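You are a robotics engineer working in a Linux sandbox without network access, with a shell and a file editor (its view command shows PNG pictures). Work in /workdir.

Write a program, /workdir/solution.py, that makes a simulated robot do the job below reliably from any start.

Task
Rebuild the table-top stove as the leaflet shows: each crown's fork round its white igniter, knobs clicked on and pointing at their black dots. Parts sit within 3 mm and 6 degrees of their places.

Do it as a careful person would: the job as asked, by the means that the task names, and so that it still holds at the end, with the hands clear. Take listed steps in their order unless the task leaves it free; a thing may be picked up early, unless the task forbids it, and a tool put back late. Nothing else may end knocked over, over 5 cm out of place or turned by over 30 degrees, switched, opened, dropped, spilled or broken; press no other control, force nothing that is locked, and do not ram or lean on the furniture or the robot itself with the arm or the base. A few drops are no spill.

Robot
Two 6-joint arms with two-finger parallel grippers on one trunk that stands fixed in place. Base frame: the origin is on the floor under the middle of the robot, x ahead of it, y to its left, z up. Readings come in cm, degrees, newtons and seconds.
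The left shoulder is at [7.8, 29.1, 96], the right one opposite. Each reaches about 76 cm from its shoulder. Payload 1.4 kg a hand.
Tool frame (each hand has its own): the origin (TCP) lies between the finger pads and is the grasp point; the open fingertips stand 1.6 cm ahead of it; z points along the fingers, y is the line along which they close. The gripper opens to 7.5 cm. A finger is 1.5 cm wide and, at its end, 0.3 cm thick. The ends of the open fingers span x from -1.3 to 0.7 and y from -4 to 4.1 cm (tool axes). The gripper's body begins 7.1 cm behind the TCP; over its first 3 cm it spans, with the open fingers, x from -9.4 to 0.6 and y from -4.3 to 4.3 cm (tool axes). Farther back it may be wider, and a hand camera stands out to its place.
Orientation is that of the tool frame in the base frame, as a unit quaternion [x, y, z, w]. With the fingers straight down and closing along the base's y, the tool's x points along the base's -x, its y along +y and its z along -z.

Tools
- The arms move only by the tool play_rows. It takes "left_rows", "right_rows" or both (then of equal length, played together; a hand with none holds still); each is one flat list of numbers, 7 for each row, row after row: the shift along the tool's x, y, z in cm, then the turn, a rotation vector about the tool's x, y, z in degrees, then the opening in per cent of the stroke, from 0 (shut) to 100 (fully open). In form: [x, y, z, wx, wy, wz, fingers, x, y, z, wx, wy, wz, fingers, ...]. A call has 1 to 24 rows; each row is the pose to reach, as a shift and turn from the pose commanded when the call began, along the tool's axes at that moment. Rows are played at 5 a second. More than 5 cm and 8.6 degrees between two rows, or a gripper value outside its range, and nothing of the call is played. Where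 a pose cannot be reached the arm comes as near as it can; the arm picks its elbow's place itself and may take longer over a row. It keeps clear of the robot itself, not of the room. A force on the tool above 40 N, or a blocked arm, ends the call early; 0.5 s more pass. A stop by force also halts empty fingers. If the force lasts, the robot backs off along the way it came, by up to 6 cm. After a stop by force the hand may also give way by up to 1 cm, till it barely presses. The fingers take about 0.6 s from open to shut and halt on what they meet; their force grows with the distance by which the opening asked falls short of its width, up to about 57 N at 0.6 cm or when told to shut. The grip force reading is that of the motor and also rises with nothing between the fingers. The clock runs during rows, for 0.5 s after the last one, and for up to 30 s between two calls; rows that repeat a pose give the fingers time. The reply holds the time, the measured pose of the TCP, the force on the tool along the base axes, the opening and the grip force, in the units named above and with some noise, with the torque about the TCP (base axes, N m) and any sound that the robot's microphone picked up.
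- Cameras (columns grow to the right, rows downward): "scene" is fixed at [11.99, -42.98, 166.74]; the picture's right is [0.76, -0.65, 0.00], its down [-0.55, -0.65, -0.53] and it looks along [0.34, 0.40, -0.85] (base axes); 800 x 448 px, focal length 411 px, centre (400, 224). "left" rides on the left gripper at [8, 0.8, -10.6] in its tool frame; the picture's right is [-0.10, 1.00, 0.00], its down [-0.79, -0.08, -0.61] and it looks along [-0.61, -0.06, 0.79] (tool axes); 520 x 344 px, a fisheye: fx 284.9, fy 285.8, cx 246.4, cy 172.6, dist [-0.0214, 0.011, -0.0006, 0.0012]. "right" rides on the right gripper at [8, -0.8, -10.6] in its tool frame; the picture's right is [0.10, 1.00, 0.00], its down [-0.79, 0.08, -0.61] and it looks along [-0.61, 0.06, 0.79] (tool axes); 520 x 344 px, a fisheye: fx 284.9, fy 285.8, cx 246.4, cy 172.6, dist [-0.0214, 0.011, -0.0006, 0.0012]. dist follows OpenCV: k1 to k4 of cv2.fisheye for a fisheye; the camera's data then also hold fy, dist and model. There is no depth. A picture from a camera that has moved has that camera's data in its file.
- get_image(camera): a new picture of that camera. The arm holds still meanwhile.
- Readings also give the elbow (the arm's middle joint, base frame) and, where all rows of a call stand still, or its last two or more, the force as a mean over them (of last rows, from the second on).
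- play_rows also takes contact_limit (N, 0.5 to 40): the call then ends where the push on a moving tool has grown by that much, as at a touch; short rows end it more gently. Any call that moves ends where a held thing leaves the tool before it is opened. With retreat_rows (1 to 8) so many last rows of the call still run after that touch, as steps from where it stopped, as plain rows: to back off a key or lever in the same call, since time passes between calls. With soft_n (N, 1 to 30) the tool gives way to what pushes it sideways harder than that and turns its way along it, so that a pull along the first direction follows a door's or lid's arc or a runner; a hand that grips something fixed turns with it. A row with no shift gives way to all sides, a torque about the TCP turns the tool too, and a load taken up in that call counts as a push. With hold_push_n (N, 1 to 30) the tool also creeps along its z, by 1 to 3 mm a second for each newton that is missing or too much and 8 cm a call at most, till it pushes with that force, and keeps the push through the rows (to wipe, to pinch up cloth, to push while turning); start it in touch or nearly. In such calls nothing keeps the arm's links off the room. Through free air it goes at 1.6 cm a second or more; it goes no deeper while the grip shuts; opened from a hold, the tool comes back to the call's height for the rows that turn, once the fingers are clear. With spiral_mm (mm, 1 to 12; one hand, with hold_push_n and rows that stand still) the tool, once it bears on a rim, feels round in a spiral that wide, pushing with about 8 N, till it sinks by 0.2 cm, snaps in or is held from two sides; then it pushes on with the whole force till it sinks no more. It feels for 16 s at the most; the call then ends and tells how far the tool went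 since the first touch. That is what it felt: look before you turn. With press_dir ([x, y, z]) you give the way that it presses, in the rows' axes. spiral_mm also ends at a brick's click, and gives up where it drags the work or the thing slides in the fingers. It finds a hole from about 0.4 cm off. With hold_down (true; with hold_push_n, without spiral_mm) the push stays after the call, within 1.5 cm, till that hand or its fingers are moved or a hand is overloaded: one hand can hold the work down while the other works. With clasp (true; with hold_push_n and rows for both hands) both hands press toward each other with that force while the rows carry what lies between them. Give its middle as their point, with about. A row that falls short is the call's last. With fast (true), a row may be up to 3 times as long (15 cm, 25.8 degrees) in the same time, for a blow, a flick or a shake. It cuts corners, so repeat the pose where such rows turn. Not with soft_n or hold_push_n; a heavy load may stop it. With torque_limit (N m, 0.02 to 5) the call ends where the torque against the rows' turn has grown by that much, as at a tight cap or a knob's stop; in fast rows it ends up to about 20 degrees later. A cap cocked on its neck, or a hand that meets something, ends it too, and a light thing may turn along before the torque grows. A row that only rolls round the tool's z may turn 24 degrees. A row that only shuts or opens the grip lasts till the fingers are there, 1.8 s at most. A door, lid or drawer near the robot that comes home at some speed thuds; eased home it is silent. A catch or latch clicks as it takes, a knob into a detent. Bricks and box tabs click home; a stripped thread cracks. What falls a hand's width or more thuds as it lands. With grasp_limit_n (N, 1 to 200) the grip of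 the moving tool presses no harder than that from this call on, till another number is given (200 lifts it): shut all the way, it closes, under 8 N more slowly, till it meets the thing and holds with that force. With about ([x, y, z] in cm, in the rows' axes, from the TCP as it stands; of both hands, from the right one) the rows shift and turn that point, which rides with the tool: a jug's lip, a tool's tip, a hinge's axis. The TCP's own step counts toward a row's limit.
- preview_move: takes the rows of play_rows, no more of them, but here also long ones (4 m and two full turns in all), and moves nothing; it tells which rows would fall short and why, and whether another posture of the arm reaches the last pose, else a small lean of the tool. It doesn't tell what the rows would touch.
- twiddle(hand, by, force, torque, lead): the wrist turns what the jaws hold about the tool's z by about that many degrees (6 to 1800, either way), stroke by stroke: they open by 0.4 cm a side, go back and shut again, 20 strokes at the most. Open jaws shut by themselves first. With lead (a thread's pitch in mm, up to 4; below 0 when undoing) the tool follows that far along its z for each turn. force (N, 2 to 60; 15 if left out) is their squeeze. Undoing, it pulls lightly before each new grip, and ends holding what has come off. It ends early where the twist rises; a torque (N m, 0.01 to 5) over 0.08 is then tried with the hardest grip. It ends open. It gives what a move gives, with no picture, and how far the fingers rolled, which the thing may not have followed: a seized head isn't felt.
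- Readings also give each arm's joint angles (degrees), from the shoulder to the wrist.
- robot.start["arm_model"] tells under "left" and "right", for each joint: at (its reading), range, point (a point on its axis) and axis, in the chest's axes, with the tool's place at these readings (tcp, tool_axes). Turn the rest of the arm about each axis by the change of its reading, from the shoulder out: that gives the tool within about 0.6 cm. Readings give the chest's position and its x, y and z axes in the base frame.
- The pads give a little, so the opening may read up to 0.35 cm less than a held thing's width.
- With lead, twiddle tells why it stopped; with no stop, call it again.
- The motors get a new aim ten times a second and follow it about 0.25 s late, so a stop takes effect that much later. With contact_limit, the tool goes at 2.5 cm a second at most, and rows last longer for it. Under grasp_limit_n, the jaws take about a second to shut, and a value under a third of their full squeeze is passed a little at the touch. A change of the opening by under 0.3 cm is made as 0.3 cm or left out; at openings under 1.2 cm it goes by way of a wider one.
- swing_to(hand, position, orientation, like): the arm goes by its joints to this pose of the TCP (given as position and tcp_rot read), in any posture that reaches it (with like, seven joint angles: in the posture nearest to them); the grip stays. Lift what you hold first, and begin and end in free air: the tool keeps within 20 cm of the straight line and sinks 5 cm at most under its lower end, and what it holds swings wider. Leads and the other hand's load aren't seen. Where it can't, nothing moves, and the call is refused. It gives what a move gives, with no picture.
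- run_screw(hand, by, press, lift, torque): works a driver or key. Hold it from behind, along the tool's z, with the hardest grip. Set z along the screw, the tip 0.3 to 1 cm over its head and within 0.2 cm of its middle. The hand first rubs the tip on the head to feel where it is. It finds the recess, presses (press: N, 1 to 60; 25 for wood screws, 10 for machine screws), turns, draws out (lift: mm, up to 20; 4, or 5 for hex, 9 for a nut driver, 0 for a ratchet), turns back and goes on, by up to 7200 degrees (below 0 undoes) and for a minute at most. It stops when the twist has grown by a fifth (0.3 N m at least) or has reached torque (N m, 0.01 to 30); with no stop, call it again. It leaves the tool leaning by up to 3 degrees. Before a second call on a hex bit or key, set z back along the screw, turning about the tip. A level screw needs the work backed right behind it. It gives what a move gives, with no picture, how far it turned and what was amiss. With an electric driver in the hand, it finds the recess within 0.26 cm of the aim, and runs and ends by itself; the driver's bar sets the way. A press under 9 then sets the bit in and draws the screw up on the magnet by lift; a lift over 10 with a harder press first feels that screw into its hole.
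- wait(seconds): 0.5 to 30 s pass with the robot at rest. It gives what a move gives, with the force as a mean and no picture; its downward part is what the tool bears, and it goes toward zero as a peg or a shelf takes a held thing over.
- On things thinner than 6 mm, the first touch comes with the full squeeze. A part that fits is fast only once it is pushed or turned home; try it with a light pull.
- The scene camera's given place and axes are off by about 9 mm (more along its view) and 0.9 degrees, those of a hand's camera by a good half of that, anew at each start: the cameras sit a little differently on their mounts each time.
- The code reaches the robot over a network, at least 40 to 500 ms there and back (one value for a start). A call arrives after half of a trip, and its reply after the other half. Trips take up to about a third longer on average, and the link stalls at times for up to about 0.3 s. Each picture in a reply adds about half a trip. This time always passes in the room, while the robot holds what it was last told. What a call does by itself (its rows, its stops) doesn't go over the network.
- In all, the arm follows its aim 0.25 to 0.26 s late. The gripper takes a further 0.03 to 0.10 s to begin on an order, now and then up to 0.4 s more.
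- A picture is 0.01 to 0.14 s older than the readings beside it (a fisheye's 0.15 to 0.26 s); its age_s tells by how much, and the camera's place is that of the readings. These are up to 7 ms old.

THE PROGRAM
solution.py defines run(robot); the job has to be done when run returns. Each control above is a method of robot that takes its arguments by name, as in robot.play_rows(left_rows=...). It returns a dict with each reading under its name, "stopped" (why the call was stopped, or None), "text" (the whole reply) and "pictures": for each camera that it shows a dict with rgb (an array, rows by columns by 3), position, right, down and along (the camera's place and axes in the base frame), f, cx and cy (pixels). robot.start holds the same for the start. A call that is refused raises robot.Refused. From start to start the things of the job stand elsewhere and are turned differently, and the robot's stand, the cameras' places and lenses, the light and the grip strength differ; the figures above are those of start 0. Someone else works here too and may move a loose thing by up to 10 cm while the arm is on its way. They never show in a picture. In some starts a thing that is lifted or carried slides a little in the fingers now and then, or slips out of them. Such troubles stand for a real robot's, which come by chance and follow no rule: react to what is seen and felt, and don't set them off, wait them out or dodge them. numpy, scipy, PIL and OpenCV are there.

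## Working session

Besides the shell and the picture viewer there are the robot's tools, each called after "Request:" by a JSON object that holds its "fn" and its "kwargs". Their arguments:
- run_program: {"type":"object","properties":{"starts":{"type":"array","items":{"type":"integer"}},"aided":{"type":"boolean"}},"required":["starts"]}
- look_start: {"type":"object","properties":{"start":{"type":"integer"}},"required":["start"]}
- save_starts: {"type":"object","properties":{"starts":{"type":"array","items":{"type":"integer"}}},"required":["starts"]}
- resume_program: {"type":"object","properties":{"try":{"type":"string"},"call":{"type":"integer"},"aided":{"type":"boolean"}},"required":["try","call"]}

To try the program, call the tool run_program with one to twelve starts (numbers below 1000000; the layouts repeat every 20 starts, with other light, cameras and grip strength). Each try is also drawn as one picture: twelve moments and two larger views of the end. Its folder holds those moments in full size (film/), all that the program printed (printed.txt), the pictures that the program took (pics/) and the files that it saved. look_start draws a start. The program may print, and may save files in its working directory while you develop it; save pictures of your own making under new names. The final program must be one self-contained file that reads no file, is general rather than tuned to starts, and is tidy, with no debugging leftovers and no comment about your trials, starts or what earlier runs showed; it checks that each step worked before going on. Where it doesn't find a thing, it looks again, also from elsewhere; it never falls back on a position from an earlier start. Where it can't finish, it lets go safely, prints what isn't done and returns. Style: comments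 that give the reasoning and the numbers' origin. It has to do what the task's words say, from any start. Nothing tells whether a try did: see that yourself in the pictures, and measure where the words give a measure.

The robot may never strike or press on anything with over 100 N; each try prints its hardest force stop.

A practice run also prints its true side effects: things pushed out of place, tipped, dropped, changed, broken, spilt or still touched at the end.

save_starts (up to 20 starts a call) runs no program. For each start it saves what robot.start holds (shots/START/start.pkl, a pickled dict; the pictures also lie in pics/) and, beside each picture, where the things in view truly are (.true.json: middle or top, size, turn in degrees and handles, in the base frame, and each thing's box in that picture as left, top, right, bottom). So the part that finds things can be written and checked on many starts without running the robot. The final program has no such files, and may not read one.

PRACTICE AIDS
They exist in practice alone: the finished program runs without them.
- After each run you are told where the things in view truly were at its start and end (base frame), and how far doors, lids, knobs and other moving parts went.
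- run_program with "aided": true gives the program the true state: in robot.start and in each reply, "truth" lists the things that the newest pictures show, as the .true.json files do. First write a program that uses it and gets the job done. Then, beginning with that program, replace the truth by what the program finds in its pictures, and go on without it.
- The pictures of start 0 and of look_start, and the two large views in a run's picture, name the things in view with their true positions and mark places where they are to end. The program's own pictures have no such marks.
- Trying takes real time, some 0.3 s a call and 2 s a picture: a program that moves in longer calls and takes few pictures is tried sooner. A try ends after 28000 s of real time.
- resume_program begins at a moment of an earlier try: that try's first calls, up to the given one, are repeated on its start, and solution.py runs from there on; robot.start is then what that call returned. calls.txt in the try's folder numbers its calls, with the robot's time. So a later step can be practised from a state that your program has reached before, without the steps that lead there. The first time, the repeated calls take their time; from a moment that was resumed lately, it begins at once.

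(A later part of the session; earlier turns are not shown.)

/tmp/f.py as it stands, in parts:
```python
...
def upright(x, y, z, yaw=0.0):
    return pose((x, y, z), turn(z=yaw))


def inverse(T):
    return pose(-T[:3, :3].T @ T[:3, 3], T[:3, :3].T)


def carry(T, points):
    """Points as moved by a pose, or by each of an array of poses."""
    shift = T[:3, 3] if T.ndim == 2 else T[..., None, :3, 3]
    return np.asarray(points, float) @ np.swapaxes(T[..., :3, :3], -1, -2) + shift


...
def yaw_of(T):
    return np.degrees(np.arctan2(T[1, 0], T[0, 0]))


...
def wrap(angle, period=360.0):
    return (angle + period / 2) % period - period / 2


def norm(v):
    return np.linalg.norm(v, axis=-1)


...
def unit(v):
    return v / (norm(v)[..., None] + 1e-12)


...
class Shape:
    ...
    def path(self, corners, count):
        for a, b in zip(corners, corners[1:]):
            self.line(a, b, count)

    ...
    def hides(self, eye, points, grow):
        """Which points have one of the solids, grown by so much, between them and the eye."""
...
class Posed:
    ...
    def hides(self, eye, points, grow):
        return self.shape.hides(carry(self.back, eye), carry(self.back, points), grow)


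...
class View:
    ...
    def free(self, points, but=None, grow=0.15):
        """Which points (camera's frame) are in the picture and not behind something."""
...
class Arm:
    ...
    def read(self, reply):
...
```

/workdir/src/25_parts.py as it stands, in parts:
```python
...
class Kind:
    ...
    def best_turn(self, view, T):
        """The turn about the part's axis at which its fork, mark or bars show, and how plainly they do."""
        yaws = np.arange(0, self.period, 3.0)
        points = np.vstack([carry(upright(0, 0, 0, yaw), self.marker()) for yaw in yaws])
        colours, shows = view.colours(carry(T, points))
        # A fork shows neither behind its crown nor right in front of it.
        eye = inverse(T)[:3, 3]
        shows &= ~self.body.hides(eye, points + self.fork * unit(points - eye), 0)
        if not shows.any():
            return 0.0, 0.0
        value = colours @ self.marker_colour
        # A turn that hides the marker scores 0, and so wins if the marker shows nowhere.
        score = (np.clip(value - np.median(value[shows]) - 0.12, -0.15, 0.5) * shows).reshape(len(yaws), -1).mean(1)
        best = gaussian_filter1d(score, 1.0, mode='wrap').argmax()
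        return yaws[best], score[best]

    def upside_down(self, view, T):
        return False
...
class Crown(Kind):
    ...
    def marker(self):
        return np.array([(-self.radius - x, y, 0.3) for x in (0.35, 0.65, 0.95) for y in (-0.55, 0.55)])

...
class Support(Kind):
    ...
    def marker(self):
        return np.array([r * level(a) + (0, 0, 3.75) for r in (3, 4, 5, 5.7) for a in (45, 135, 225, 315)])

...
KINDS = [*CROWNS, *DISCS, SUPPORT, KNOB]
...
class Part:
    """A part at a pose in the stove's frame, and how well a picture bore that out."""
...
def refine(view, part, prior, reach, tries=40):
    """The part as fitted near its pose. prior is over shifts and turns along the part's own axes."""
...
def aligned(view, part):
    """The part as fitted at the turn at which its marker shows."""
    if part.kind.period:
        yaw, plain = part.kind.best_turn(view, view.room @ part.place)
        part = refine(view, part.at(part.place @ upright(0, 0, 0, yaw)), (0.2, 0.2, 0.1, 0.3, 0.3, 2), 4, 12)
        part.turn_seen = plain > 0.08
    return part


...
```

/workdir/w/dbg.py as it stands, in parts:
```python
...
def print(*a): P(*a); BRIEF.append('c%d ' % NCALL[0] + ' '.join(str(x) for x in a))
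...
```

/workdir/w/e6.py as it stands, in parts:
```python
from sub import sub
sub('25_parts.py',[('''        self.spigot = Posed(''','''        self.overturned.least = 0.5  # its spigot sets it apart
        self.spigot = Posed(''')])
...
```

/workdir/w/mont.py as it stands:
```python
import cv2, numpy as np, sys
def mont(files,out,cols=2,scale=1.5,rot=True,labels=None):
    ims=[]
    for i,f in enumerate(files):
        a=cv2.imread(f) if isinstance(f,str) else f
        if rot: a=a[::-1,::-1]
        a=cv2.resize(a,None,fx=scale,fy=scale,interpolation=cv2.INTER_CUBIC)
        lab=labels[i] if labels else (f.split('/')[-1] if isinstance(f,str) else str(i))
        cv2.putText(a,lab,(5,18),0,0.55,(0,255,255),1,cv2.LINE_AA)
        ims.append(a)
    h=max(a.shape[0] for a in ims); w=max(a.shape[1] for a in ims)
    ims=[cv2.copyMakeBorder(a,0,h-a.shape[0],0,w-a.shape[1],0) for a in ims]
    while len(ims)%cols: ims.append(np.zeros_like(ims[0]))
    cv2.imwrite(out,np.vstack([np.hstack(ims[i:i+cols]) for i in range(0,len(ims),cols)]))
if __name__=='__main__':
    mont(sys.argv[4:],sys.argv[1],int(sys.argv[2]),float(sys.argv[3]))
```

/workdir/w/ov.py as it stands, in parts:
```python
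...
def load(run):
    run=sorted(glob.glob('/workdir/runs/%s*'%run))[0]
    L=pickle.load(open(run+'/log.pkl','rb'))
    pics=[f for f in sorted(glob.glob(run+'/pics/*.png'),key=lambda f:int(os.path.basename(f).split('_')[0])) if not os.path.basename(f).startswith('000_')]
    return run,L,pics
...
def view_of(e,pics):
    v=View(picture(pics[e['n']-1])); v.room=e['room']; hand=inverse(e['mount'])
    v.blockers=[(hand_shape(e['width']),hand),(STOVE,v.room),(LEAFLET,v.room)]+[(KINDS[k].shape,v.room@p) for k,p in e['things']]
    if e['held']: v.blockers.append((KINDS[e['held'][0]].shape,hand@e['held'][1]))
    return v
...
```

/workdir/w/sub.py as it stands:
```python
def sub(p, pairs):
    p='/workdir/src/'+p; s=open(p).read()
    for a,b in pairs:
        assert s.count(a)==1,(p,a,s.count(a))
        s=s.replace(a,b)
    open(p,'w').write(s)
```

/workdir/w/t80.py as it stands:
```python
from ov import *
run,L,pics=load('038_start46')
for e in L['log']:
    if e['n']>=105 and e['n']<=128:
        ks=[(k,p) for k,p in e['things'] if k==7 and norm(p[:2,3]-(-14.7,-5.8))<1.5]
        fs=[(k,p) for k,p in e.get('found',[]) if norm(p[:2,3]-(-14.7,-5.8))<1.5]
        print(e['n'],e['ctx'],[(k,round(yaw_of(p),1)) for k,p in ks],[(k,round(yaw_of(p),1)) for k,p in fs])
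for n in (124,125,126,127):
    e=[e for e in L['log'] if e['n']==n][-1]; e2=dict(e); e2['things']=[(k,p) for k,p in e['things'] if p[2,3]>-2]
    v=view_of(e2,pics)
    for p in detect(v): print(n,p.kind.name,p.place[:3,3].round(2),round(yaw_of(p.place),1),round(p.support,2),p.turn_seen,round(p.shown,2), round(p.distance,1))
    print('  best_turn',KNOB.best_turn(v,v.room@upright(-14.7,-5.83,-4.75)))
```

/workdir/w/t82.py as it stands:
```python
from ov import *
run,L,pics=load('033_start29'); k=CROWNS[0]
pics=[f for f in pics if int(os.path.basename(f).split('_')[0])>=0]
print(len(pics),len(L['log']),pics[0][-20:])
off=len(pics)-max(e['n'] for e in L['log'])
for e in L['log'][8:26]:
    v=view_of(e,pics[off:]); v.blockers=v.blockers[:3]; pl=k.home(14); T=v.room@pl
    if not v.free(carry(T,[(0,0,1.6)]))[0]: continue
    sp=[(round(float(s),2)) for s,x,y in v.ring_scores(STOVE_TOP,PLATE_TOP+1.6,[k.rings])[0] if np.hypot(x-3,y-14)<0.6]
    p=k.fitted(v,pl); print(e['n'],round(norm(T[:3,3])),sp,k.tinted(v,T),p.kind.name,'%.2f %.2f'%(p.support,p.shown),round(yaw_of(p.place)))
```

```bash
cd /workdir/w; python - <<'E'
from ov import *
run,L,pics=load('038_start46')
e=[e for e in L['log'] if e['n']==124][-1]
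print(e['truth'] if not isinstance(e['truth'],list) else e['truth'][:20])
E
cat core.py | head -30; cat t57.py | head -40
```

```text
[{'name': 'table-top stove', 'centre': [56.3, -0.7, 77.4], 'size': [43.0, 22.0, 6.8], 'yaw': -91.0, 'tilt': 0, 'foot_top_z': [74.0, 80.8]}, {'name': 'large burner crown', 'centre': [58.8, 13.3, 80.2], 'size': [5.6, 6.8, 1.6], 'yaw': -91.0, 'tilt': 0, 'foot_top_z': [79.4, 81.0]}, {'name': 'large burner disc', 'centre': [59.4, 13.3, 81.0], 'size': [5.9, 5.9, 1.2], 'yaw': -29.0, 'tilt': 0, 'foot_top_z': [80.4, 81.6]}, {'name': 'pan support', 'centre': [59.2, -0.8, 80.9], 'size': [12.2, 12.2, 4.3], 'yaw': -91.0, 'tilt': 0, 'foot_top_z': [78.8, 83.1]}, {'name': 'small burner crown', 'centre': [58.7, -0.8, 80.2], 'size': [3.8, 5.0, 1.6], 'yaw': -91.0, 'tilt': 0, 'foot_top_z': [79.4, 81.0]}, {'name': 'small burner disc', 'centre': [59.3, -0.8, 81.0], 'size': [4.1, 4.1, 1.2], 'yaw': 123.0, 'tilt': 0, 'foot_top_z': [80.4, 81.6]}, {'name': 'pan support', 'centre': [59.2, -14.7, 80.9], 'size': [12.2, 12.2, 4.3], 'yaw': 89.0, 'tilt': 0, 'foot_top_z': [78.8, 83.1]}, {'name': 'medium burner crown', 'centre': [58.5, -14.8, 80.2], 'size': [4.7, 5.9, 1.6], 'yaw': -90.0, 'tilt': 0, 'foot_top_z': [79.4, 81.0]}, {'name': 'medium burner disc', 'centre': [59.1, -14.8, 81.0], 'size': [5.0, 5.0, 1.2], 'yaw': -57.0, 'tilt': 0, 'foot_top_z': [80.4, 81.6]}, {'name': 'pan support', 'centre': [59.3, 13.3, 80.9], 'size': [12.2, 12.2, 4.3], 'yaw': 89.0, 'tilt': 0, 'foot_top_z': [78.8, 83.1]}, {'name': 'red stove knob', 'centre': [48.8, 13.3, 80.2], 'size': [3.6, 3.6, 2.4], 'yaw': -91.0, 'tilt': 0, 'foot_top_z': [79.0, 81.4]}, {'name': 'red stove knob', 'centre': [41.6, -6.4, 75.2], 'size': [3.6, 3.6, 2.4], 'yaw': 179.0, 'tilt': 0, 'foot_top_z': [74.0, 76.4]}, {'name':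 'red stove knob', 'centre': [48.6, -14.7, 80.2], 'size': [3.6, 3.6, 2.4], 'yaw': -90.0, 'tilt': 0, 'foot_top_z': [79.0, 81.4]}, {'name': 'leaflet', 'centre': [79.4, -1.0, 87.3], 'size': [42.0, 19.3, 26.5], 'yaw': -90.0, 'tilt': 0, 'foot_top_z': [74.0, 100.5]}]
import glob,os,sys,pickle
for f in sorted(glob.glob('/workdir/src/[0-9]*.py')): exec(compile(open(f).read(),f,'exec'))
np.set_printoptions(precision=2,suppress=True,linewidth=220)
from mont import mont
def draw(view,items,scale=3,crop=None):
    im=cv2.resize(view.image.astype(np.uint8)[:,:,::-1],None,fx=scale,fy=scale,interpolation=cv2.INTER_CUBIC)
    cols=[(0,255,0),(255,0,255),(255,255,0),(0,255,255)]
    for i,(shape,T) in enumerate(items):
        P,uv,n=view.visible_edges(shape,T)
        for u in uv: cv2.circle(im,tuple(np.round(((u+0.5)*scale-0.5)*8).astype(int)),6 if scale>=2 else 3,cols[i%4],-1,cv2.LINE_AA,3)
    if crop is not None:
        x0,y0,x1,y1=[int(c*scale) for c in crop]; im=im[max(y0,0):y1,max(x0,0):x1]
    return im
KINDS=KINDS+[k.overturned for k in KINDS[:6]]+[KNOB.overturned,KNOB.lying]; _K=KINDS[:8]
_detect=detect
def detect(view,z=-STOVE_HEIGHT,area=TABLE,kinds=_K): return _detect(view,z,area,kinds)
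def standing(view,kind,place): return kind.fitted(view,place) if kind.tinted(view,view.room@place) else None
# seated-part check replay for all kinds, and tool-space lags
from ov import *
import collections
res=collections.defaultdict(list); lags=[]
for r in sorted(glob.glob('/workdir/runs/02[2-3]*')):
    L=pickle.load(open(r+'/log.pkl','rb')); pics=[f for f in sorted(glob.glob(r+'/pics/*.png'),key=lambda f:int(os.path.basename(f).split('_')[0])) if not os.path.basename(f).startswith('000_')]
    for c in L['calls']:
        if c['ctx'][-1:] in (['survey'],['take'],['seat']): lags.append(norm((jacobian(1 if c['hand']=='left' else -1,c['q'])@(c['aim']-c['q'])).reshape(2,3)))
    for e in L['log']:
        if 'home' not in e: continue
        for k,pl in e['found']:
            kind=KINDS[k]; y=min(STATIONS,key=lambda y:abs(y-pl[1,3])); home=kind.home(y)@upright(0,0,0,90*round(yaw_of(pl)/90) if kind is SUPPORT else 0)
            st=[t for t in e['truth'] if t['name']=='table-top stove'][0]; W=upright(*st['centre'][:2],78.75,st['yaw']+90)@home
            c=[t for t in e['truth'] if kind.name.split()[-1] in t['name'] and norm(np.array(t['centre'][:2])-W[:2,3])<1.5]
            true=wrap(c[0]['yaw']-st['yaw'],kind.period) if c and kind.period else 0
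            e2=dict(e); e2['things']=[t for t in e['things'] if not (t[0]==k and norm(t[1][:3,3]-home[:3,3])<1)]; v=view_of(e2,pics)
            for d in (-8,0,8) if kind.period else (0,):
                p=Job.sitting(None,v,Part(kind,home@upright(0,0,0,d))); m=p.misfit(home)
                res[kind.name.split()[-1],d].append((*m[:3],m[3]-true,p.support))
for k,x in sorted(res.items()): x=np.array(x); print(k,len(x),'mean',x.mean(0),'sd',x.std(0),'max',np.abs(x[:,:4]).max(0),'min sup %.2f'%x[:,4].min())
lags=np.array(lags); print(np.percentile(lags,[50,99,100],axis=0))
```

```bash
cd /workdir/w; cat > t81.py <<'E'
# best_turn variants against truth, on loose knobs / crowns / supports seen in take and survey pictures
from ov import *
import collections
def scores(self,view,T):
    yaws=np.arange(0,self.period,3.0)
    points=np.vstack([carry(upright(0,0,0,yaw),self.marker()) for yaw in yaws])
    colours,shows=view.colours(carry(T,points)); eye=inverse(T)[:3,3]
    shows&=~self.body.hides(eye,points+self.fork*unit(points-eye),0)
    if not shows.any(): return None
    value=colours@self.marker_colour
    return yaws,value-np.median(value[shows])-0.12,shows
def variants(yaws,v,shows):
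    n=len(yaws); out={}
    hard=(np.clip(v,-0.15,0.5)*shows).reshape(n,-1).mean(1)
    soft=(0.5*np.tanh(np.maximum(v,-0.15)/0.5)*shows).reshape(n,-1).mean(1)
    wide=(np.clip(v,-0.15,1.5)*shows).reshape(n,-1).mean(1)
    for name,s,sig in (('hard1',hard,1),('hard2',hard,2),('hard3',hard,3),('hard4',hard,4),('soft1',soft,1),('soft2',soft,2),('soft3',soft,3),('wide2',wide,2)):
        out[name]=yaws[gaussian_filter1d(s,sig,mode='wrap').argmax()]
    return out,hard.max()
res=collections.defaultdict(list)
for r in sorted(glob.glob('/workdir/runs/03[78]*')):
    run,L,pics=load(os.path.basename(r))
    for e in L['log']:
        if not e.get('found') or 'home' in e or not e['truth']: continue
        st=[t for t in e['truth'] if t['name']=='table-top stove']
        if not st: continue
        st=st[0]; S=upright(*st['centre'][:2],78.75,st['yaw']+90)
        e2=dict(e); e2['things']=[(k,p) for k,p in e['things'] if p[2,3]>-2]; v=None
        for k,pl in e['found']:
            kind=KINDS[k]
            if k>7 or not kind.period or pl[2,3]>-2: continue
            W=S@pl; c=[t for t in e['truth'] if kind.name.split()[-1] in t['name'] and norm(np.array(t['centre'][:2])-W[:2,3])<1.6 and t['tilt']<5]
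            if not c: continue
            v=v or view_of(e2,pics); T=v.room@pl
            if norm(T[:3,3])>52 or not v.free(carry(T,[(0,0,kind.height)]))[0]: continue
            p=refine(v,Part(kind,pl),(0.4,0.4,0.1,0.3,0.3,0.01),6,16)
            if p.support<0.5: continue
            T=v.room@p.place; s=scores(kind,v,T)
            if s is None: continue
            out,top=variants(*s)
            if top<0.08: continue
            true=c[0]['yaw']-st['yaw']-yaw_of(p.place)
            for name,y in out.items(): res[kind.name.split()[-1],norm(T[:3,3])<22,name].append(wrap(y-true,kind.period))
for k,x in sorted(res.items()):
    x=np.abs(x); print(k,len(x),'median %.1f p90 %.1f p99 %.1f'%tuple(np.percentile(x,[50,90,99])),'>8:',(x>8).sum(),'>20:',(x>20).sum())
E
time python t81.py
```

```text
('crown', np.False_, 'hard1') 300 median 1.1 p90 4.0 p99 6.7 >8: 1 >20: 0
('crown', np.False_, 'hard2') 300 median 0.9 p90 3.7 p99 6.7 >8: 3 >20: 2
('crown', np.False_, 'hard3') 300 median 0.8 p90 3.4 p99 8.0 >8: 4 >20: 2
('crown', np.False_, 'hard4') 300 median 1.0 p90 3.4 p99 7.5 >8: 3 >20: 2
('crown', np.False_, 'soft1') 300 median 1.2 p90 4.0 p99 6.7 >8: 1 >20: 0
('crown', np.False_, 'soft2') 300 median 0.8 p90 3.7 p99 6.6 >8: 3 >20: 2
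('crown', np.False_, 'soft3') 300 median 0.8 p90 3.3 p99 8.0 >8: 4 >20: 2
('crown', np.False_, 'wide2') 300 median 1.0 p90 3.9 p99 6.8 >8: 3 >20: 2
('crown', np.True_, 'hard1') 212 median 0.5 p90 3.1 p99 7.2 >8: 2 >20: 2
('crown', np.True_, 'hard2') 212 median 0.5 p90 3.1 p99 7.2 >8: 2 >20: 2
('crown', np.True_, 'hard3') 212 median 0.6 p90 3.6 p99 40.5 >8: 5 >20: 3
('crown', np.True_, 'hard4') 212 median 1.3 p90 5.2 p99 40.9 >8: 6 >20: 3
('crown', np.True_, 'soft1') 212 median 0.5 p90 3.2 p99 7.2 >8: 2 >20: 2
('crown', np.True_, 'soft2') 212 median 0.5 p90 3.2 p99 7.2 >8: 2 >20: 2
('crown', np.True_, 'soft3') 212 median 0.6 p90 3.6 p99 10.1 >8: 4 >20: 2
('crown', np.True_, 'wide2') 212 median 0.5 p90 3.3 p99 6.9 >8: 2 >20: 2
('knob', np.False_, 'hard1') 246 median 1.7 p90 6.0 p99 19.8 >8: 16 >20: 3
('knob', np.False_, 'hard2') 246 median 1.2 p90 3.8 p99 18.2 >8: 10 >20: 2
('knob', np.False_, 'hard3') 246 median 1.4 p90 4.5 p99 18.3 >8: 7 >20: 3
('knob', np.False_, 'hard4') 246 median 1.5 p90 4.6 p99 18.3 >8: 6 >20: 3
('knob', np.False_, 'soft1') 246 median 1.3 p90 4.0 p99 19.8 >8: 10 >20: 3
('knob', np.False_, 'soft2') 246 median 1.2 p90 3.7 p99 18.2 >8: 9 >20: 2
('knob', np.False_, 'soft3') 246 median 1.3 p90 4.0 p99 18.3 >8: 7 >20: 3
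('knob', np.False_, 'wide2') 246 median 1.3 p90 3.8 p99 18.2 >8: 7 >20: 2
('knob', np.True_, 'hard1') 194 median 0.6 p90 1.5 p99 2.8 >8: 1 >20: 0
('knob', np.True_, 'hard2') 194 median 0.6 p90 1.6 p99 6.3 >8: 2 >20: 0
('knob', np.True_, 'hard3') 194 median 0.7 p90 2.3 p99 9.1 >8: 3 >20: 0
('knob', np.True_, 'hard4') 194 median 0.8 p90 3.9 p99 111.2 >8: 7 >20: 4
('knob', np.True_, 'soft1') 194 median 0.6 p90 1.4 p99 2.6 >8: 0 >20: 0
('knob', np.True_, 'soft2') 194 median 0.6 p90 1.5 p99 2.7 >8: 0 >20: 0
('knob', np.True_, 'soft3') 194 median 0.6 p90 1.8 p99 4.2 >8: 0 >20: 0
('knob', np.True_, 'wide2') 194 median 0.6 p90 1.4 p99 2.6 >8: 0 >20: 0
('support', np.False_, 'hard1') 212 median 0.3 p90 0.7 p99 3.8 >8: 0 >20: 0
('support', np.False_, 'hard2') 212 median 0.3 p90 0.7 p99 3.3 >8: 0 >20: 0
('support', np.False_, 'hard3') 212 median 0.3 p90 2.2 p99 3.4 >8: 0 >20: 0
('support', np.False_, 'hard4') 212 median 0.4 p90 2.9 p99 5.8 >8: 0 >20: 0
('support', np.False_, 'soft1') 212 median 0.3 p90 0.7 p99 3.6 >8: 0 >20: 0
('support', np.False_, 'soft2') 212 median 0.3 p90 0.7 p99 2.9 >8: 0 >20: 0
('support', np.False_, 'soft3') 212 median 0.3 p90 2.2 p99 3.4 >8: 0 >20: 0
('support', np.False_, 'wide2') 212 median 0.3 p90 0.9 p99 3.7 >8: 0 >20: 0
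('support', np.True_, 'hard1') 109 median 0.3 p90 0.7 p99 6.1 >8: 1 >20: 0
('support', np.True_, 'hard2') 109 median 0.3 p90 0.6 p99 3.4 >8: 1 >20: 0
('support', np.True_, 'hard3') 109 median 0.3 p90 2.9 p99 3.4 >8: 1 >20: 0
('support', np.True_, 'hard4') 109 median 0.5 p90 3.2 p99 9.1 >8: 2 >20: 0
('support', np.True_, 'soft1') 109 median 0.3 p90 0.7 p99 6.1 >8: 1 >20: 0
('support', np.True_, 'soft2') 109 median 0.3 p90 0.7 p99 3.4 >8: 1 >20: 0
('support', np.True_, 'soft3') 109 median 0.3 p90 2.9 p99 3.4 >8: 1 >20: 0
('support', np.True_, 'wide2') 109 median 0.3 p90 0.6 p99 3.4 >8: 1 >20: 0
real	0m35.721s
user	0m31.509s
sys	0m3.794s
```

```bash
cd /workdir/w; python - <<'E'
s=open('t81.py').read()
a=s.index('def variants'); b=s.index('res=collections')
s=s[:a]+'''TOPS=[]
def variants(yaws,v,shows):
    n=len(yaws); out={}
    hard=(np.clip(v,-0.15,0.5)*shows).reshape(n,-1).mean(1)
    soft=(0.6*np.tanh(np.maximum(v,-0.15)/0.6)*shows).reshape(n,-1).mean(1)
    t=[]
    for name,s,sig in (('hard1',hard,1),('soft1',soft,1),('soft1.5',soft,1.5)):
        i=gaussian_filter1d(s,sig,mode='wrap').argmax(); out[name]=yaws[i]; t.append(s[i])
    TOPS.append(t)
    return out,hard.max()
'''+s[b:]+'''
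T=np.array(TOPS); print('seen',(T>0.08).sum(0),'differ',((T[:,0]>0.08)!=(T[:,1]>0.08)).sum(),((T[:,0]>0.08)!=(T[:,2]>0.08)).sum(),len(T))
'''
open('t82.py','w').write(s)
E
python t82.py
```

```text
('crown', np.False_, 'hard1') 300 median 1.1 p90 4.0 p99 6.7 >8: 1 >20: 0
('crown', np.False_, 'soft1') 300 median 1.2 p90 4.2 p99 6.7 >8: 1 >20: 0
('crown', np.False_, 'soft1.5') 300 median 1.0 p90 3.8 p99 6.3 >8: 1 >20: 0
('crown', np.True_, 'hard1') 212 median 0.5 p90 3.1 p99 7.2 >8: 2 >20: 2
('crown', np.True_, 'soft1') 212 median 0.5 p90 3.2 p99 7.2 >8: 2 >20: 2
('crown', np.True_, 'soft1.5') 212 median 0.5 p90 3.0 p99 7.0 >8: 2 >20: 2
('knob', np.False_, 'hard1') 246 median 1.7 p90 6.0 p99 19.8 >8: 16 >20: 3
('knob', np.False_, 'soft1') 246 median 1.3 p90 4.0 p99 19.8 >8: 9 >20: 3
('knob', np.False_, 'soft1.5') 246 median 1.2 p90 3.8 p99 18.2 >8: 9 >20: 2
('knob', np.True_, 'hard1') 194 median 0.6 p90 1.5 p99 2.8 >8: 1 >20: 0
('knob', np.True_, 'soft1') 194 median 0.6 p90 1.4 p99 2.6 >8: 0 >20: 0
('knob', np.True_, 'soft1.5') 194 median 0.6 p90 1.4 p99 2.5 >8: 0 >20: 0
('support', np.False_, 'hard1') 212 median 0.3 p90 0.7 p99 3.8 >8: 0 >20: 0
('support', np.False_, 'soft1') 212 median 0.3 p90 0.7 p99 3.6 >8: 0 >20: 0
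('support', np.False_, 'soft1.5') 212 median 0.3 p90 0.7 p99 3.6 >8: 0 >20: 0
('support', np.True_, 'hard1') 109 median 0.3 p90 0.7 p99 6.1 >8: 1 >20: 0
('support', np.True_, 'soft1') 109 median 0.3 p90 0.7 p99 6.1 >8: 1 >20: 0
('support', np.True_, 'soft1.5') 109 median 0.3 p90 0.6 p99 3.4 >8: 1 >20: 0
seen [1267 1257 1256] differ 10 11 1380
```

```bash
cd /workdir/w; python - <<'E'
from sub import sub
sub('25_parts.py',[("""        value = colours @ self.marker_colour
        # A turn that hides the marker scores 0, and so wins if the marker shows nowhere.
        score = (np.clip(value - np.median(value[shows]) - 0.12, -0.15, 0.5) * shows).reshape(len(yaws), -1).mean(1)
        best = gaussian_filter1d(score, 1.0, mode='wrap').argmax()
""","""        value = colours @ self.marker_colour
        # The contrast levels off softly: a glint must not outweigh the marker, whose middle still has to stand out.
        contrast = 0.6 * np.tanh(np.maximum(value - np.median(value[shows]) - 0.12, -0.15) / 0.6)
        # A turn that hides the marker scores 0, and so wins if the marker shows nowhere.
        score = (contrast * shows).reshape(len(yaws), -1).mean(1)
        best = gaussian_filter1d(score, 1.5, mode='wrap').argmax()
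"""),("part.turn_seen = plain > 0.08","part.turn_seen = plain > 0.075")])
E
python t80.py | tail -8; cd ..; awk 'length>120{print FILENAME": "FNR}' src/*.py; cat src/*.py > solution.py; python -m py_compile solution.py; grep -n -E "truth|open\(|pickle|import " solution.py; wc solution.py
```

```text
124 knob [-14.75  -5.83  -4.76] -92.5 0.78 True 1.0 18.1
  best_turn (np.float64(264.0), np.float64(0.5940020144791591))
125 knob [-14.71  -5.81  -4.78] -92.7 0.76 True 1.0 18.0
  best_turn (np.float64(264.0), np.float64(0.5781964610471759))
126 knob [-14.68  -5.83  -4.79] -92.6 0.69 True 1.0 17.2
  best_turn (np.float64(264.0), np.float64(0.41459213596312033))
127 knob [-14.7   -5.85  -4.78] -90.3 0.82 True 1.0 19.2
  best_turn (np.float64(267.0), np.float64(0.5924064290960545))
9:import copy
10:import itertools
12:import cv2
13:import numpy as np
14:from scipy.interpolate import CubicSpline
15:from scipy.ndimage import gaussian_filter1d
16:from scipy.spatial import ConvexHull
17:from scipy.spatial.transform import Rotation
 1788 11932 90796 solution.py
```

Request:
{"fn": "run_program", "kwargs": {"starts": [100], "aided": false}}

```text
start 100: the program ran to its end; ended at 845 s after 560 calls; force stops 0; side effects: none; picture: runs/039_start100/film.png
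truly, at the start (base frame, cm): table-top stove middle [60.2, 2.4, 77.4], turned -90.0 degrees; large burner crown middle [41.9, 14.1, 74.8], turned -141.0 degrees; large burner disc middle [56.9, -27.7, 74.6], turned -79.0 degrees; pan support middle [63.3, 34.8, 76.1], turned 157.0 degrees; small burner crown middle [40.8, -2.6, 74.8], turned 164.0 degrees; small burner disc middle [54.3, -35.8, 74.6], turned 89.0 degrees; pan support middle [72.9, -30.4, 76.1], turned -98.0 degrees; medium burner crown middle [43.7, 5.0, 74.8], turned 89.0 degrees; medium burner disc middle [43.0, -26.6, 74.6], turned -151.0 degrees; pan support middle [46.3, 37.1, 76.1], turned -97.0 degrees; red stove knob middle [41.0, 23.2, 75.2], turned -104.0 degrees; red stove knob middle [40.6, -10.1, 75.2], turned -109.0 degrees; red stove knob middle [42.6, -16.7, 75.2], turned -49.0 degrees
truly, at the end (base frame, cm): table-top stove middle [60.2, 2.4, 77.4], turned -90.0 degrees; large burner crown middle [62.5, 16.4, 80.2], turned -91.0 degrees; large burner disc middle [63.1, 16.3, 81.0], turned -49.0 degrees; pan support middle [63.1, 16.4, 80.9], turned 90.0 degrees; small burner crown middle [62.6, 2.4, 80.2], turned -91.0 degrees; small burner disc middle [63.3, 2.4, 81.0], turned 134.0 degrees; pan support middle [63.1, -11.6, 80.9], turned -91.0 degrees; medium burner crown middle [62.6, -11.7, 80.2], turned -89.0 degrees; medium burner disc middle [63.2, -11.7, 81.0], turned -137.0 degrees; pan support middle [63.1, 2.4, 80.9], turned -179.0 degrees; red stove knob middle [52.6, 16.3, 80.2], turned -90.0 degrees; red stove knob middle [52.6, 2.3, 80.2], turned -90.0 degrees; red stove knob middle [52.6, -11.7, 80.2], turned -90.0 degrees
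```

View /workdir/runs/039_start100/film.png

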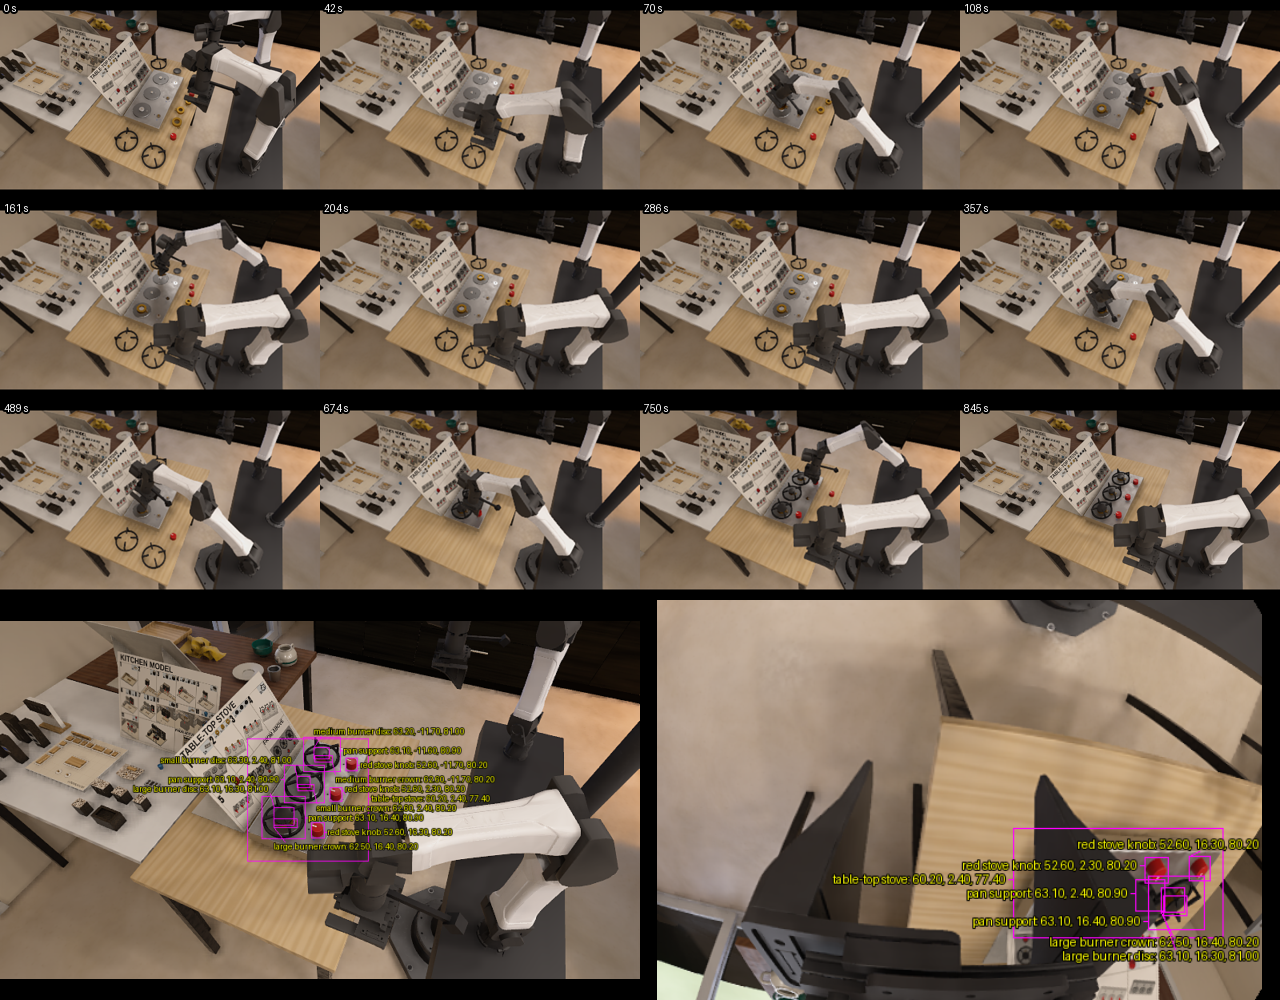

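```bash
cd /workdir/runs/039_start100; ls . film; cat printed.txt; head -5 calls.txt; grep -c -i -E "click|snap" calls.txt
```

```text
.:
calls.txt
film
film.png
pics
printed.txt
solution.py

film:
00_0s.png
01_42s.png
02_70s.png
03_108s.png
04_161s.png
05_204s.png
06_286s.png
07_357s.png
08_489s.png
09_674s.png
10_750s.png
11_845s.png
1 1.1 s swing_to
2 2.4 s wait
3 2.6 s get_image
4 8.2 s play_rows
5 9.4 s wait
0
```

Request:
{"fn": "run_program", "kwargs": {"starts": [101,102,103,104,105,106,107,108,109], "aided": false}}

```text
start 101: the program ran to its end; ended at 1338 s after 840 calls; force stops 0; side effects: none; picture: runs/040_start101/film.png
truly, at the start (base frame, cm): table-top stove middle [59.4, -7.3, 77.4], turned -89.0 degrees; large burner crown middle [42.5, 4.7, 74.8], turned -159.0 degrees; large burner disc middle [50.6, -34.6, 74.6], turned -106.0 degrees; pan support middle [68.2, 23.4, 76.1], turned 81.0 degrees; small burner crown middle [41.3, -13.0, 74.8], turned -21.0 degrees; small burner disc middle [59.2, -39.7, 74.6], turned -156.0 degrees; pan support middle [78.6, -38.4, 76.1], turned 13.0 degrees; medium burner crown middle [41.9, -4.9, 74.8], turned 89.0 degrees; medium burner disc middle [42.0, -35.7, 74.6], turned -15.0 degrees; pan support middle [47.3, 30.1, 76.1], turned 18.0 degrees; red stove knob middle [42.1, 14.9, 75.2], turned 57.0 degrees; red stove knob middle [41.1, -21.3, 75.2], turned -104.0 degrees; red stove knob middle [39.7, -28.4, 75.2], turned 61.0 degrees
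truly, at the end (base frame, cm): table-top stove middle [59.4, -7.3, 77.4], turned -89.0 degrees; large burner crown middle [61.5, 6.8, 80.2], turned -90.0 degrees; large burner disc middle [62.1, 6.8, 81.0], turned -106.0 degrees; pan support middle [62.7, -21.3, 80.9], turned 1.0 degrees; small burner crown middle [61.7, -7.2, 80.2], turned -88.0 degrees; small burner disc middle [62.3, -7.1, 81.0], turned -81.0 degrees; pan support middle [53.6, -40.7, 76.1], turned 174.0 degrees; medium burner crown middle [62.0, -21.2, 80.2], turned -89.0 degrees; medium burner disc middle [62.6, -21.1, 81.0], turned 30.0 degrees; pan support middle [62.2, 6.8, 80.9], turned 1.0 degrees; red stove knob middle [51.5, 6.6, 80.2], turned -90.0 degrees; red stove knob middle [52.0, -21.4, 80.2], turned -89.0 degrees; red stove knob middle [51.8, -7.4, 80.2], turned -88.0 degrees
Setback: the right arm did not get there: stopped in row 12 (right hand): the held thing left the tool; the commanded pose is now the measured one.
Setback: the pan support does not lie as it was seen before.
Not done: the pan support of the small burner.

start 102: the program ran to its end; ended at 935 s after 551 calls; force stops 0; side effects: none; picture: runs/040_start102/film.png
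truly, at the start (base frame, cm): table-top stove middle [56.6, 5.3, 77.4], turned -91.0 degrees; large burner crown middle [40.2, 17.3, 74.8], turned 0.0 degrees; large burner disc middle [52.7, -32.9, 74.6], turned -106.0 degrees; pan support middle [60.6, 37.3, 76.1], turned 130.0 degrees; small burner crown middle [35.9, 0.5, 74.8], turned -89.0 degrees; small burner disc middle [46.6, -23.0, 74.6], turned -58.0 degrees; pan support middle [67.1, -28.1, 76.1], turned -117.0 degrees; medium burner crown middle [40.0, 8.0, 74.8], turned 82.0 degrees; medium burner disc middle [43.7, -33.1, 74.6], turned 161.0 degrees; pan support middle [40.9, 39.0, 76.1], turned -129.0 degrees; red stove knob middle [33.3, 26.7, 75.2], turned -79.0 degrees; red stove knob middle [39.4, -9.8, 75.2], turned 62.0 degrees; red stove knob middle [39.6, -22.8, 75.2], turned -18.0 degrees
truly, at the end (base frame, cm): table-top stove middle [56.6, 5.3, 77.4], turned -91.0 degrees; large burner crown middle [59.1, 19.3, 80.2], turned -91.0 degrees; large burner disc middle [59.7, 19.3, 81.0], turned -91.0 degrees; pan support middle [59.6, 19.3, 80.9], turned 89.0 degrees; small burner crown middle [59.0, 5.3, 80.2], turned -92.0 degrees; small burner disc middle [59.6, 5.3, 81.0], turned -44.0 degrees; pan support middle [59.3, -8.7, 80.9], turned -91.0 degrees; medium burner crown middle [58.8, -8.7, 80.2], turned -91.0 degrees; medium burner disc middle [59.4, -8.6, 81.0], turned -155.0 degrees; pan support middle [59.5, 5.3, 80.9], turned 180.0 degrees; red stove knob middle [49.1, 19.4, 80.2], turned -90.0 degrees; red stove knob middle [49.0, 5.4, 80.2], turned -92.0 degrees; red stove knob middle [48.8, -8.6, 80.2], turned -91.0 degrees

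start 103: the program ran to its end; ended at 875 s after 547 calls; force stops 0; side effects: none; picture: runs/040_start103/film.png
truly, at the start (base frame, cm): table-top stove middle [60.4, -1.8, 77.4], turned -89.0 degrees; large burner crown middle [42.4, 9.5, 74.8], turned -60.0 degrees; large burner disc middle [51.9, -31.4, 74.6], turned -87.0 degrees; pan support middle [70.6, 28.4, 76.1], turned -1.0 degrees; small burner crown middle [40.0, -7.4, 74.8], turned -81.0 degrees; small burner disc middle [52.7, -41.1, 74.6], turned 74.0 degrees; pan support middle [66.7, -33.6, 76.1], turned 125.0 degrees; medium burner crown middle [41.2, 0.4, 74.8], turned 93.0 degrees; medium burner disc middle [40.3, -36.7, 74.6], turned -139.0 degrees; pan support middle [54.3, 31.9, 76.1], turned -89.0 degrees; red stove knob middle [40.5, 23.7, 75.2], turned -21.0 degrees; red stove knob middle [40.4, -15.7, 75.2], turned -118.0 degrees; red stove knob middle [44.6, -29.1, 75.2], turned -179.0 degrees
truly, at the end (base frame, cm): table-top stove middle [60.4, -1.8, 77.4], turned -89.0 degrees; large burner crown middle [62.5, 12.2, 80.2], turned -89.0 degrees; large burner disc middle [63.2, 12.2, 81.0], turned -57.0 degrees; pan support middle [63.3, -1.7, 80.9], turned 1.0 degrees; small burner crown middle [62.8, -1.8, 80.2], turned -88.0 degrees; small burner disc middle [63.5, -1.7, 81.0], turned 134.0 degrees; pan support middle [63.6, -15.8, 80.9], turned -179.0 degrees; medium burner crown middle [63.1, -15.8, 80.2], turned -89.0 degrees; medium burner disc middle [63.7, -15.8, 81.0], turned -79.0 degrees; pan support middle [63.0, 12.3, 80.9], turned -179.0 degrees; red stove knob middle [52.5, 12.0, 80.2], turned -90.0 degrees; red stove knob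 middle [52.8, -2.0, 80.2], turned -88.0 degrees; red stove knob middle [53.0, -16.0, 80.2], turned -89.0 degrees
Setback: the knob does not lie as it was seen before.

start 104: the program ran to its end; ended at 758 s after 533 calls; force stops 0; side effects: none; picture: runs/040_start104/film.png
truly, at the start (base frame, cm): table-top stove middle [55.8, 0.1, 77.4], turned -90.0 degrees; large burner crown middle [38.3, 9.5, 74.8], turned -167.0 degrees; large burner disc middle [46.1, -28.2, 74.6], turned 109.0 degrees; pan support middle [70.4, 32.9, 76.1], turned 97.0 degrees; small burner crown middle [39.3, -9.0, 74.8], turned -143.0 degrees; small burner disc middle [54.4, -35.6, 74.6], turned 166.0 degrees; pan support middle [72.4, -35.0, 76.1], turned -35.0 degrees; medium burner crown middle [38.7, 1.0, 74.8], turned 91.0 degrees; medium burner disc middle [40.3, -38.5, 74.6], turned 156.0 degrees; pan support middle [41.3, 35.6, 76.1], turned -155.0 degrees; red stove knob middle [40.5, 23.0, 75.2], turned 34.0 degrees; red stove knob middle [35.7, -16.7, 75.2], turned -101.0 degrees; red stove knob middle [36.6, -30.3, 75.2], turned 143.0 degrees
truly, at the end (base frame, cm): table-top stove middle [55.8, 0.1, 77.4], turned -90.0 degrees; large burner crown middle [58.2, 14.1, 80.2], turned -90.0 degrees; large burner disc middle [58.8, 14.1, 81.0], turned 124.0 degrees; pan support middle [58.9, 0.0, 80.9], turned 90.0 degrees; small burner crown middle [58.1, 0.0, 80.2], turned -90.0 degrees; small burner disc middle [58.8, 0.0, 81.0], turned -134.0 degrees; pan support middle [58.6, -13.9, 80.9], turned 0.0 degrees; medium burner crown middle [58.1, -14.0, 80.2], turned -90.0 degrees; medium burner disc middle [58.6, -14.0, 81.0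], turned -174.0 degrees; pan support middle [58.9, 14.0, 80.9], turned 180.0 degrees; red stove knob middle [48.2, 0.1, 80.2], turned -89.0 degrees; red stove knob middle [48.2, 14.1, 80.2], turned -91.0 degrees; red stove knob middle [48.1, -13.9, 80.2], turned -91.0 degrees

start 105: the program ran to its end; ended at 819 s after 592 calls; force stops 0; side effects: none; picture: runs/040_start105/film.png
truly, at the start (base frame, cm): table-top stove middle [60.8, -8.6, 77.4], turned -90.0 degrees; large burner crown middle [42.9, 2.9, 74.8], turned -163.0 degrees; large burner disc middle [54.5, -36.2, 74.6], turned -111.0 degrees; pan support middle [71.4, 24.7, 76.1], turned 158.0 degrees; small burner crown middle [42.0, -12.9, 74.8], turned -25.0 degrees; small burner disc middle [58.4, -45.1, 74.6], turned 25.0 degrees; pan support middle [71.7, -40.8, 76.1], turned 50.0 degrees; medium burner crown middle [41.4, -5.5, 74.8], turned 89.0 degrees; medium burner disc middle [43.4, -36.7, 74.6], turned -167.0 degrees; pan support middle [51.1, 26.3, 76.1], turned 129.0 degrees; red stove knob middle [44.9, 12.6, 75.2], turned 180.0 degrees; red stove knob middle [40.2, -20.6, 75.2], turned -119.0 degrees; red stove knob middle [40.8, -28.0, 75.2], turned -40.0 degrees
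truly, at the end (base frame, cm): table-top stove middle [60.8, -8.6, 77.4], turned -90.0 degrees; large burner crown middle [63.3, 5.4, 80.2], turned -91.0 degrees; large burner disc middle [64.0, 5.3, 81.0], turned -5.0 degrees; pan support middle [63.8, -8.5, 80.9], turned 90.0 degrees; small burner crown middle [63.2, -8.6, 80.2], turned -90.0 degrees; small burner disc middle [63.9, -8.6, 81.0], turned 71.0 degrees; pan support middle [63.7, -22.7, 80.9], turned 90.0 degrees; medium burner crown middle [63.1, -22.6, 80.2], turned -90.0 degrees; medium burner disc middle [63.7, -22.6, 81.0], turned -137.0 degrees; pan support middle [63.9, 5.3, 80.9], turned 89.0 degrees; red stove knob middle [53.3, 5.5, 80.2], turned -90.0 degrees; red stove knob middle [53.1, -22.5, 80.2], turned -90.0 degrees; red stove knob middle [53.2, -8.5, 80.2], turned -90.0 degrees
Setback: the small crown sits askew.

start 106: the program ran to its end; ended at 932 s after 603 calls; force stops 0; side effects: none; picture: runs/040_start106/film.png
truly, at the start (base frame, cm): table-top stove middle [56.3, -0.7, 77.4], turned -91.0 degrees; large burner crown middle [39.3, 8.0, 74.8], turned 156.0 degrees; large burner disc middle [52.7, -31.7, 74.6], turned -58.0 degrees; pan support middle [66.4, 32.4, 76.1], turned -89.0 degrees; small burner crown middle [33.3, -7.5, 74.8], turned 150.0 degrees; small burner disc middle [35.3, -32.2, 74.6], turned 123.0 degrees; pan support middle [69.6, -33.0, 76.1], turned 37.0 degrees; medium burner crown middle [37.8, -0.7, 74.8], turned 90.0 degrees; medium burner disc middle [42.7, -37.6, 74.6], turned -102.0 degrees; pan support middle [45.5, 34.5, 76.1], turned -177.0 degrees; red stove knob middle [37.7, 19.0, 75.2], turned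 77.0 degrees; red stove knob middle [41.6, -6.4, 75.2], turned 179.0 degrees; red stove knob middle [35.1, -25.1, 75.2], turned 163.0 degrees
truly, at the end (base frame, cm): table-top stove middle [56.3, -0.7, 77.4], turned -91.0 degrees; large burner crown middle [58.8, 13.3, 80.2], turned -91.0 degrees; large burner disc middle [59.4, 13.2, 81.0], turned -28.0 degrees; pan support middle [59.2, -0.8, 80.9], turned -91.0 degrees; small burner crown middle [58.8, -0.7, 80.2], turned -91.0 degrees; small burner disc middle [59.4, -0.8, 81.0], turned 123.0 degrees; pan support middle [59.2, -14.7, 80.9], turned 89.0 degrees; medium burner crown middle [58.6, -14.7, 80.2], turned -90.0 degrees; medium burner disc middle [59.3, -14.7, 81.0], turned -57.0 degrees; pan support middle [59.4, 13.2, 80.9], turned 89.0 degrees; red stove knob middle [48.8, 13.3, 80.2], turned -90.0 degrees; red stove knob middle [48.7, -0.7, 80.2], turned -86.0 degrees; red stove knob middle [48.6, -14.7, 80.2], turned -91.0 degrees
Setback: the left arm did not get there: stopped in row 5 (left hand): the held thing left the tool; the commanded pose is now the measured one.
Setback: the left arm did not get there: stopped in row 5 (left hand): the held thing left the tool; the commanded pose is now the measured one.

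start 107: the program ran to its end; ended at 808 s after 582 calls; force stops 0; side effects: none; picture: runs/040_start107/film.png
truly, at the start (base frame, cm): table-top stove middle [65.3, -3.5, 77.4], turned -89.0 degrees; large burner crown middle [46.8, 9.8, 74.8], turned 124.0 degrees; large burner disc middle [56.7, -31.5, 74.6], turned -124.0 degrees; pan support middle [67.1, 30.6, 76.1], turned -68.0 degrees; small burner crown middle [46.6, -8.7, 74.8], turned -175.0 degrees; small burner disc middle [45.5, -30.3, 74.6], turned -9.0 degrees; pan support middle [75.8, -33.8, 76.1], turned -5.0 degrees; medium burner crown middle [47.5, 0.2, 74.8], turned 95.0 degrees; medium burner disc middle [51.7, -41.8, 74.6], turned -132.0 degrees; pan support middle [49.1, 32.5, 76.1], turned 76.0 degrees; red stove knob middle [48.0, 19.1, 75.2], turned -69.0 degrees; red stove knob middle [44.7, -15.2, 75.2], turned -104.0 degrees; red stove knob middle [49.9, -21.6, 75.2], turned -99.0 degrees
truly, at the end (base frame, cm): table-top stove middle [65.3, -3.5, 77.4], turned -89.0 degrees; large burner crown middle [67.4, 10.6, 80.2], turned -88.0 degrees; large burner disc middle [68.1, 10.6, 81.0], turned -78.0 degrees; pan support middle [67.9, 10.6, 80.9], turned -89.0 degrees; small burner crown middle [67.7, -3.5, 80.2], turned -89.0 degrees; small burner disc middle [68.2, -3.5, 81.0], turned 6.0 degrees; pan support middle [68.7, -17.5, 80.9], turned 0.0 degrees; medium burner crown middle [68.1, -17.4, 80.2], turned -88.0 degrees; medium burner disc middle [68.7, -17.4, 81.0], turned -87.0 degrees; pan support middle [68.3, -3.3, 80.9], turned 1.0 degrees; red stove knob middle [57.4, 10.3, 80.2], turned -88.0 degrees; red stove knob middle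 [57.7, -3.7, 80.2], turned -86.0 degrees; red stove knob middle [58.1, -17.7, 80.2], turned -87.0 degrees
Setback: the medium crown does not lie as it was seen before.

start 108: the program ran to its end; ended at 878 s after 629 calls; force stops 0; side effects: none; picture: runs/040_start108/film.png
truly, at the start (base frame, cm): table-top stove middle [60.0, -1.0, 77.4], turned -90.0 degrees; large burner crown middle [42.2, 11.0, 74.8], turned 135.0 degrees; large burner disc middle [48.8, -27.9, 74.6], turned -85.0 degrees; pan support middle [63.4, 31.8, 76.1], turned -135.0 degrees; small burner crown middle [41.3, -8.8, 74.8], turned -53.0 degrees; small burner disc middle [54.0, -36.8, 74.6], turned 24.0 degrees; pan support middle [66.2, -33.0, 76.1], turned -160.0 degrees; medium burner crown middle [41.8, -1.5, 74.8], turned 90.0 degrees; medium burner disc middle [39.0, -37.0, 74.6], turned -133.0 degrees; pan support middle [44.7, 33.8, 76.1], turned 92.0 degrees; red stove knob middle [41.4, 20.9, 75.2], turned -16.0 degrees; red stove knob middle [40.1, -15.6, 75.2], turned -105.0 degrees; red stove knob middle [40.6, -26.5, 75.2], turned -67.0 degrees
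truly, at the end (base frame, cm): table-top stove middle [60.0, -1.0, 77.4], turned -90.0 degrees; large burner crown middle [62.4, 13.0, 80.2], turned -90.0 degrees; large burner disc middle [63.0, 13.1, 81.0], turned -114.0 degrees; pan support middle [63.0, 13.0, 80.9], turned -180.0 degrees; small burner crown middle [62.4, -1.0, 80.2], turned -90.0 degrees; small burner disc middle [63.0, -1.1, 81.0], turned 70.0 degrees; pan support middle [62.9, -15.0, 80.9], turned -90.0 degrees; medium burner crown middle [62.4, -15.0, 80.2], turned -90.0 degrees; medium burner disc middle [63.0, -15.0, 81.0], turned -74.0 degrees; pan support middle [63.1, -1.0, 80.9], turned 0.0 degrees; red stove knob middle [52.4, 13.0, 80.2], turned -89.0 degrees; red stove knob middle [52.4, -1.0, 80.2], turned -89.0 degrees; red stove knob middle [52.4, -15.0, 80.2], turned -89.0 degrees
Setback: the large crown does not lie as it was seen before.
Setback: the large crown does not lie as it was seen before.
Setback: the right arm did not get there: stopped in row 5 (right hand): the held thing left the tool; the commanded pose is now the measured one.
Setback: the knob does not lie as it was seen before.

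start 109: the program ran to its end; ended at 998 s after 674 calls; force stops 0; side effects: none; picture: runs/040_start109/film.png
truly, at the start (base frame, cm): table-top stove middle [66.1, -12.0, 77.4], turned -91.0 degrees; large burner crown middle [47.2, -1.1, 74.8], turned -155.0 degrees; large burner disc middle [55.0, -41.5, 74.6], turned -66.0 degrees; pan support middle [71.1, 22.5, 76.1], turned -103.0 degrees; small burner crown middle [49.7, -21.7, 74.8], turned 139.0 degrees; small burner disc middle [56.2, -49.8, 74.6], turned 8.0 degrees; pan support middle [72.4, -44.5, 76.1], turned -21.0 degrees; medium burner crown middle [47.9, -11.2, 74.8], turned 178.0 degrees; medium burner disc middle [42.3, -47.3, 74.6], turned 69.0 degrees; pan support middle [51.8, 20.1, 76.1], turned -51.0 degrees; red stove knob middle [49.1, 7.4, 75.2], turned -51.0 degrees; red stove knob middle [42.2, -29.3, 75.2], turned 75.0 degrees; red stove knob middle [49.1, -33.4, 75.2], turned -47.0 degrees
truly, at the end (base frame, cm): table-top stove middle [66.1, -12.0, 77.4], turned -91.0 degrees; large burner crown middle [68.8, 2.0, 80.2], turned -91.0 degrees; large burner disc middle [69.4, 2.0, 81.0], turned -35.0 degrees; pan support middle [69.0, -12.0, 80.9], turned 180.0 degrees; small burner crown middle [68.6, -12.0, 80.2], turned -91.0 degrees; small burner disc middle [69.2, -12.0, 81.0], turned 68.0 degrees; pan support middle [68.9, -26.0, 80.9], turned -1.0 degrees; medium burner crown middle [68.3, -25.9, 80.2], turned -91.0 degrees; medium burner disc middle [69.0, -25.9, 81.0], turned 114.0 degrees; pan support middle [69.3, 2.0, 80.9], turned -90.0 degrees; red stove knob middle [58.7, 2.1, 80.2], turned -92.0 degrees; red stove knob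 middle [58.5, -11.9, 80.2], turned -89.0 degrees; red stove knob middle [58.3, -25.9, 80.2], turned -91.0 degrees
Setback: the left arm cannot reach [ 2.2 14.8  6.5].
Setback: the knob does not lie as it was seen before.
```

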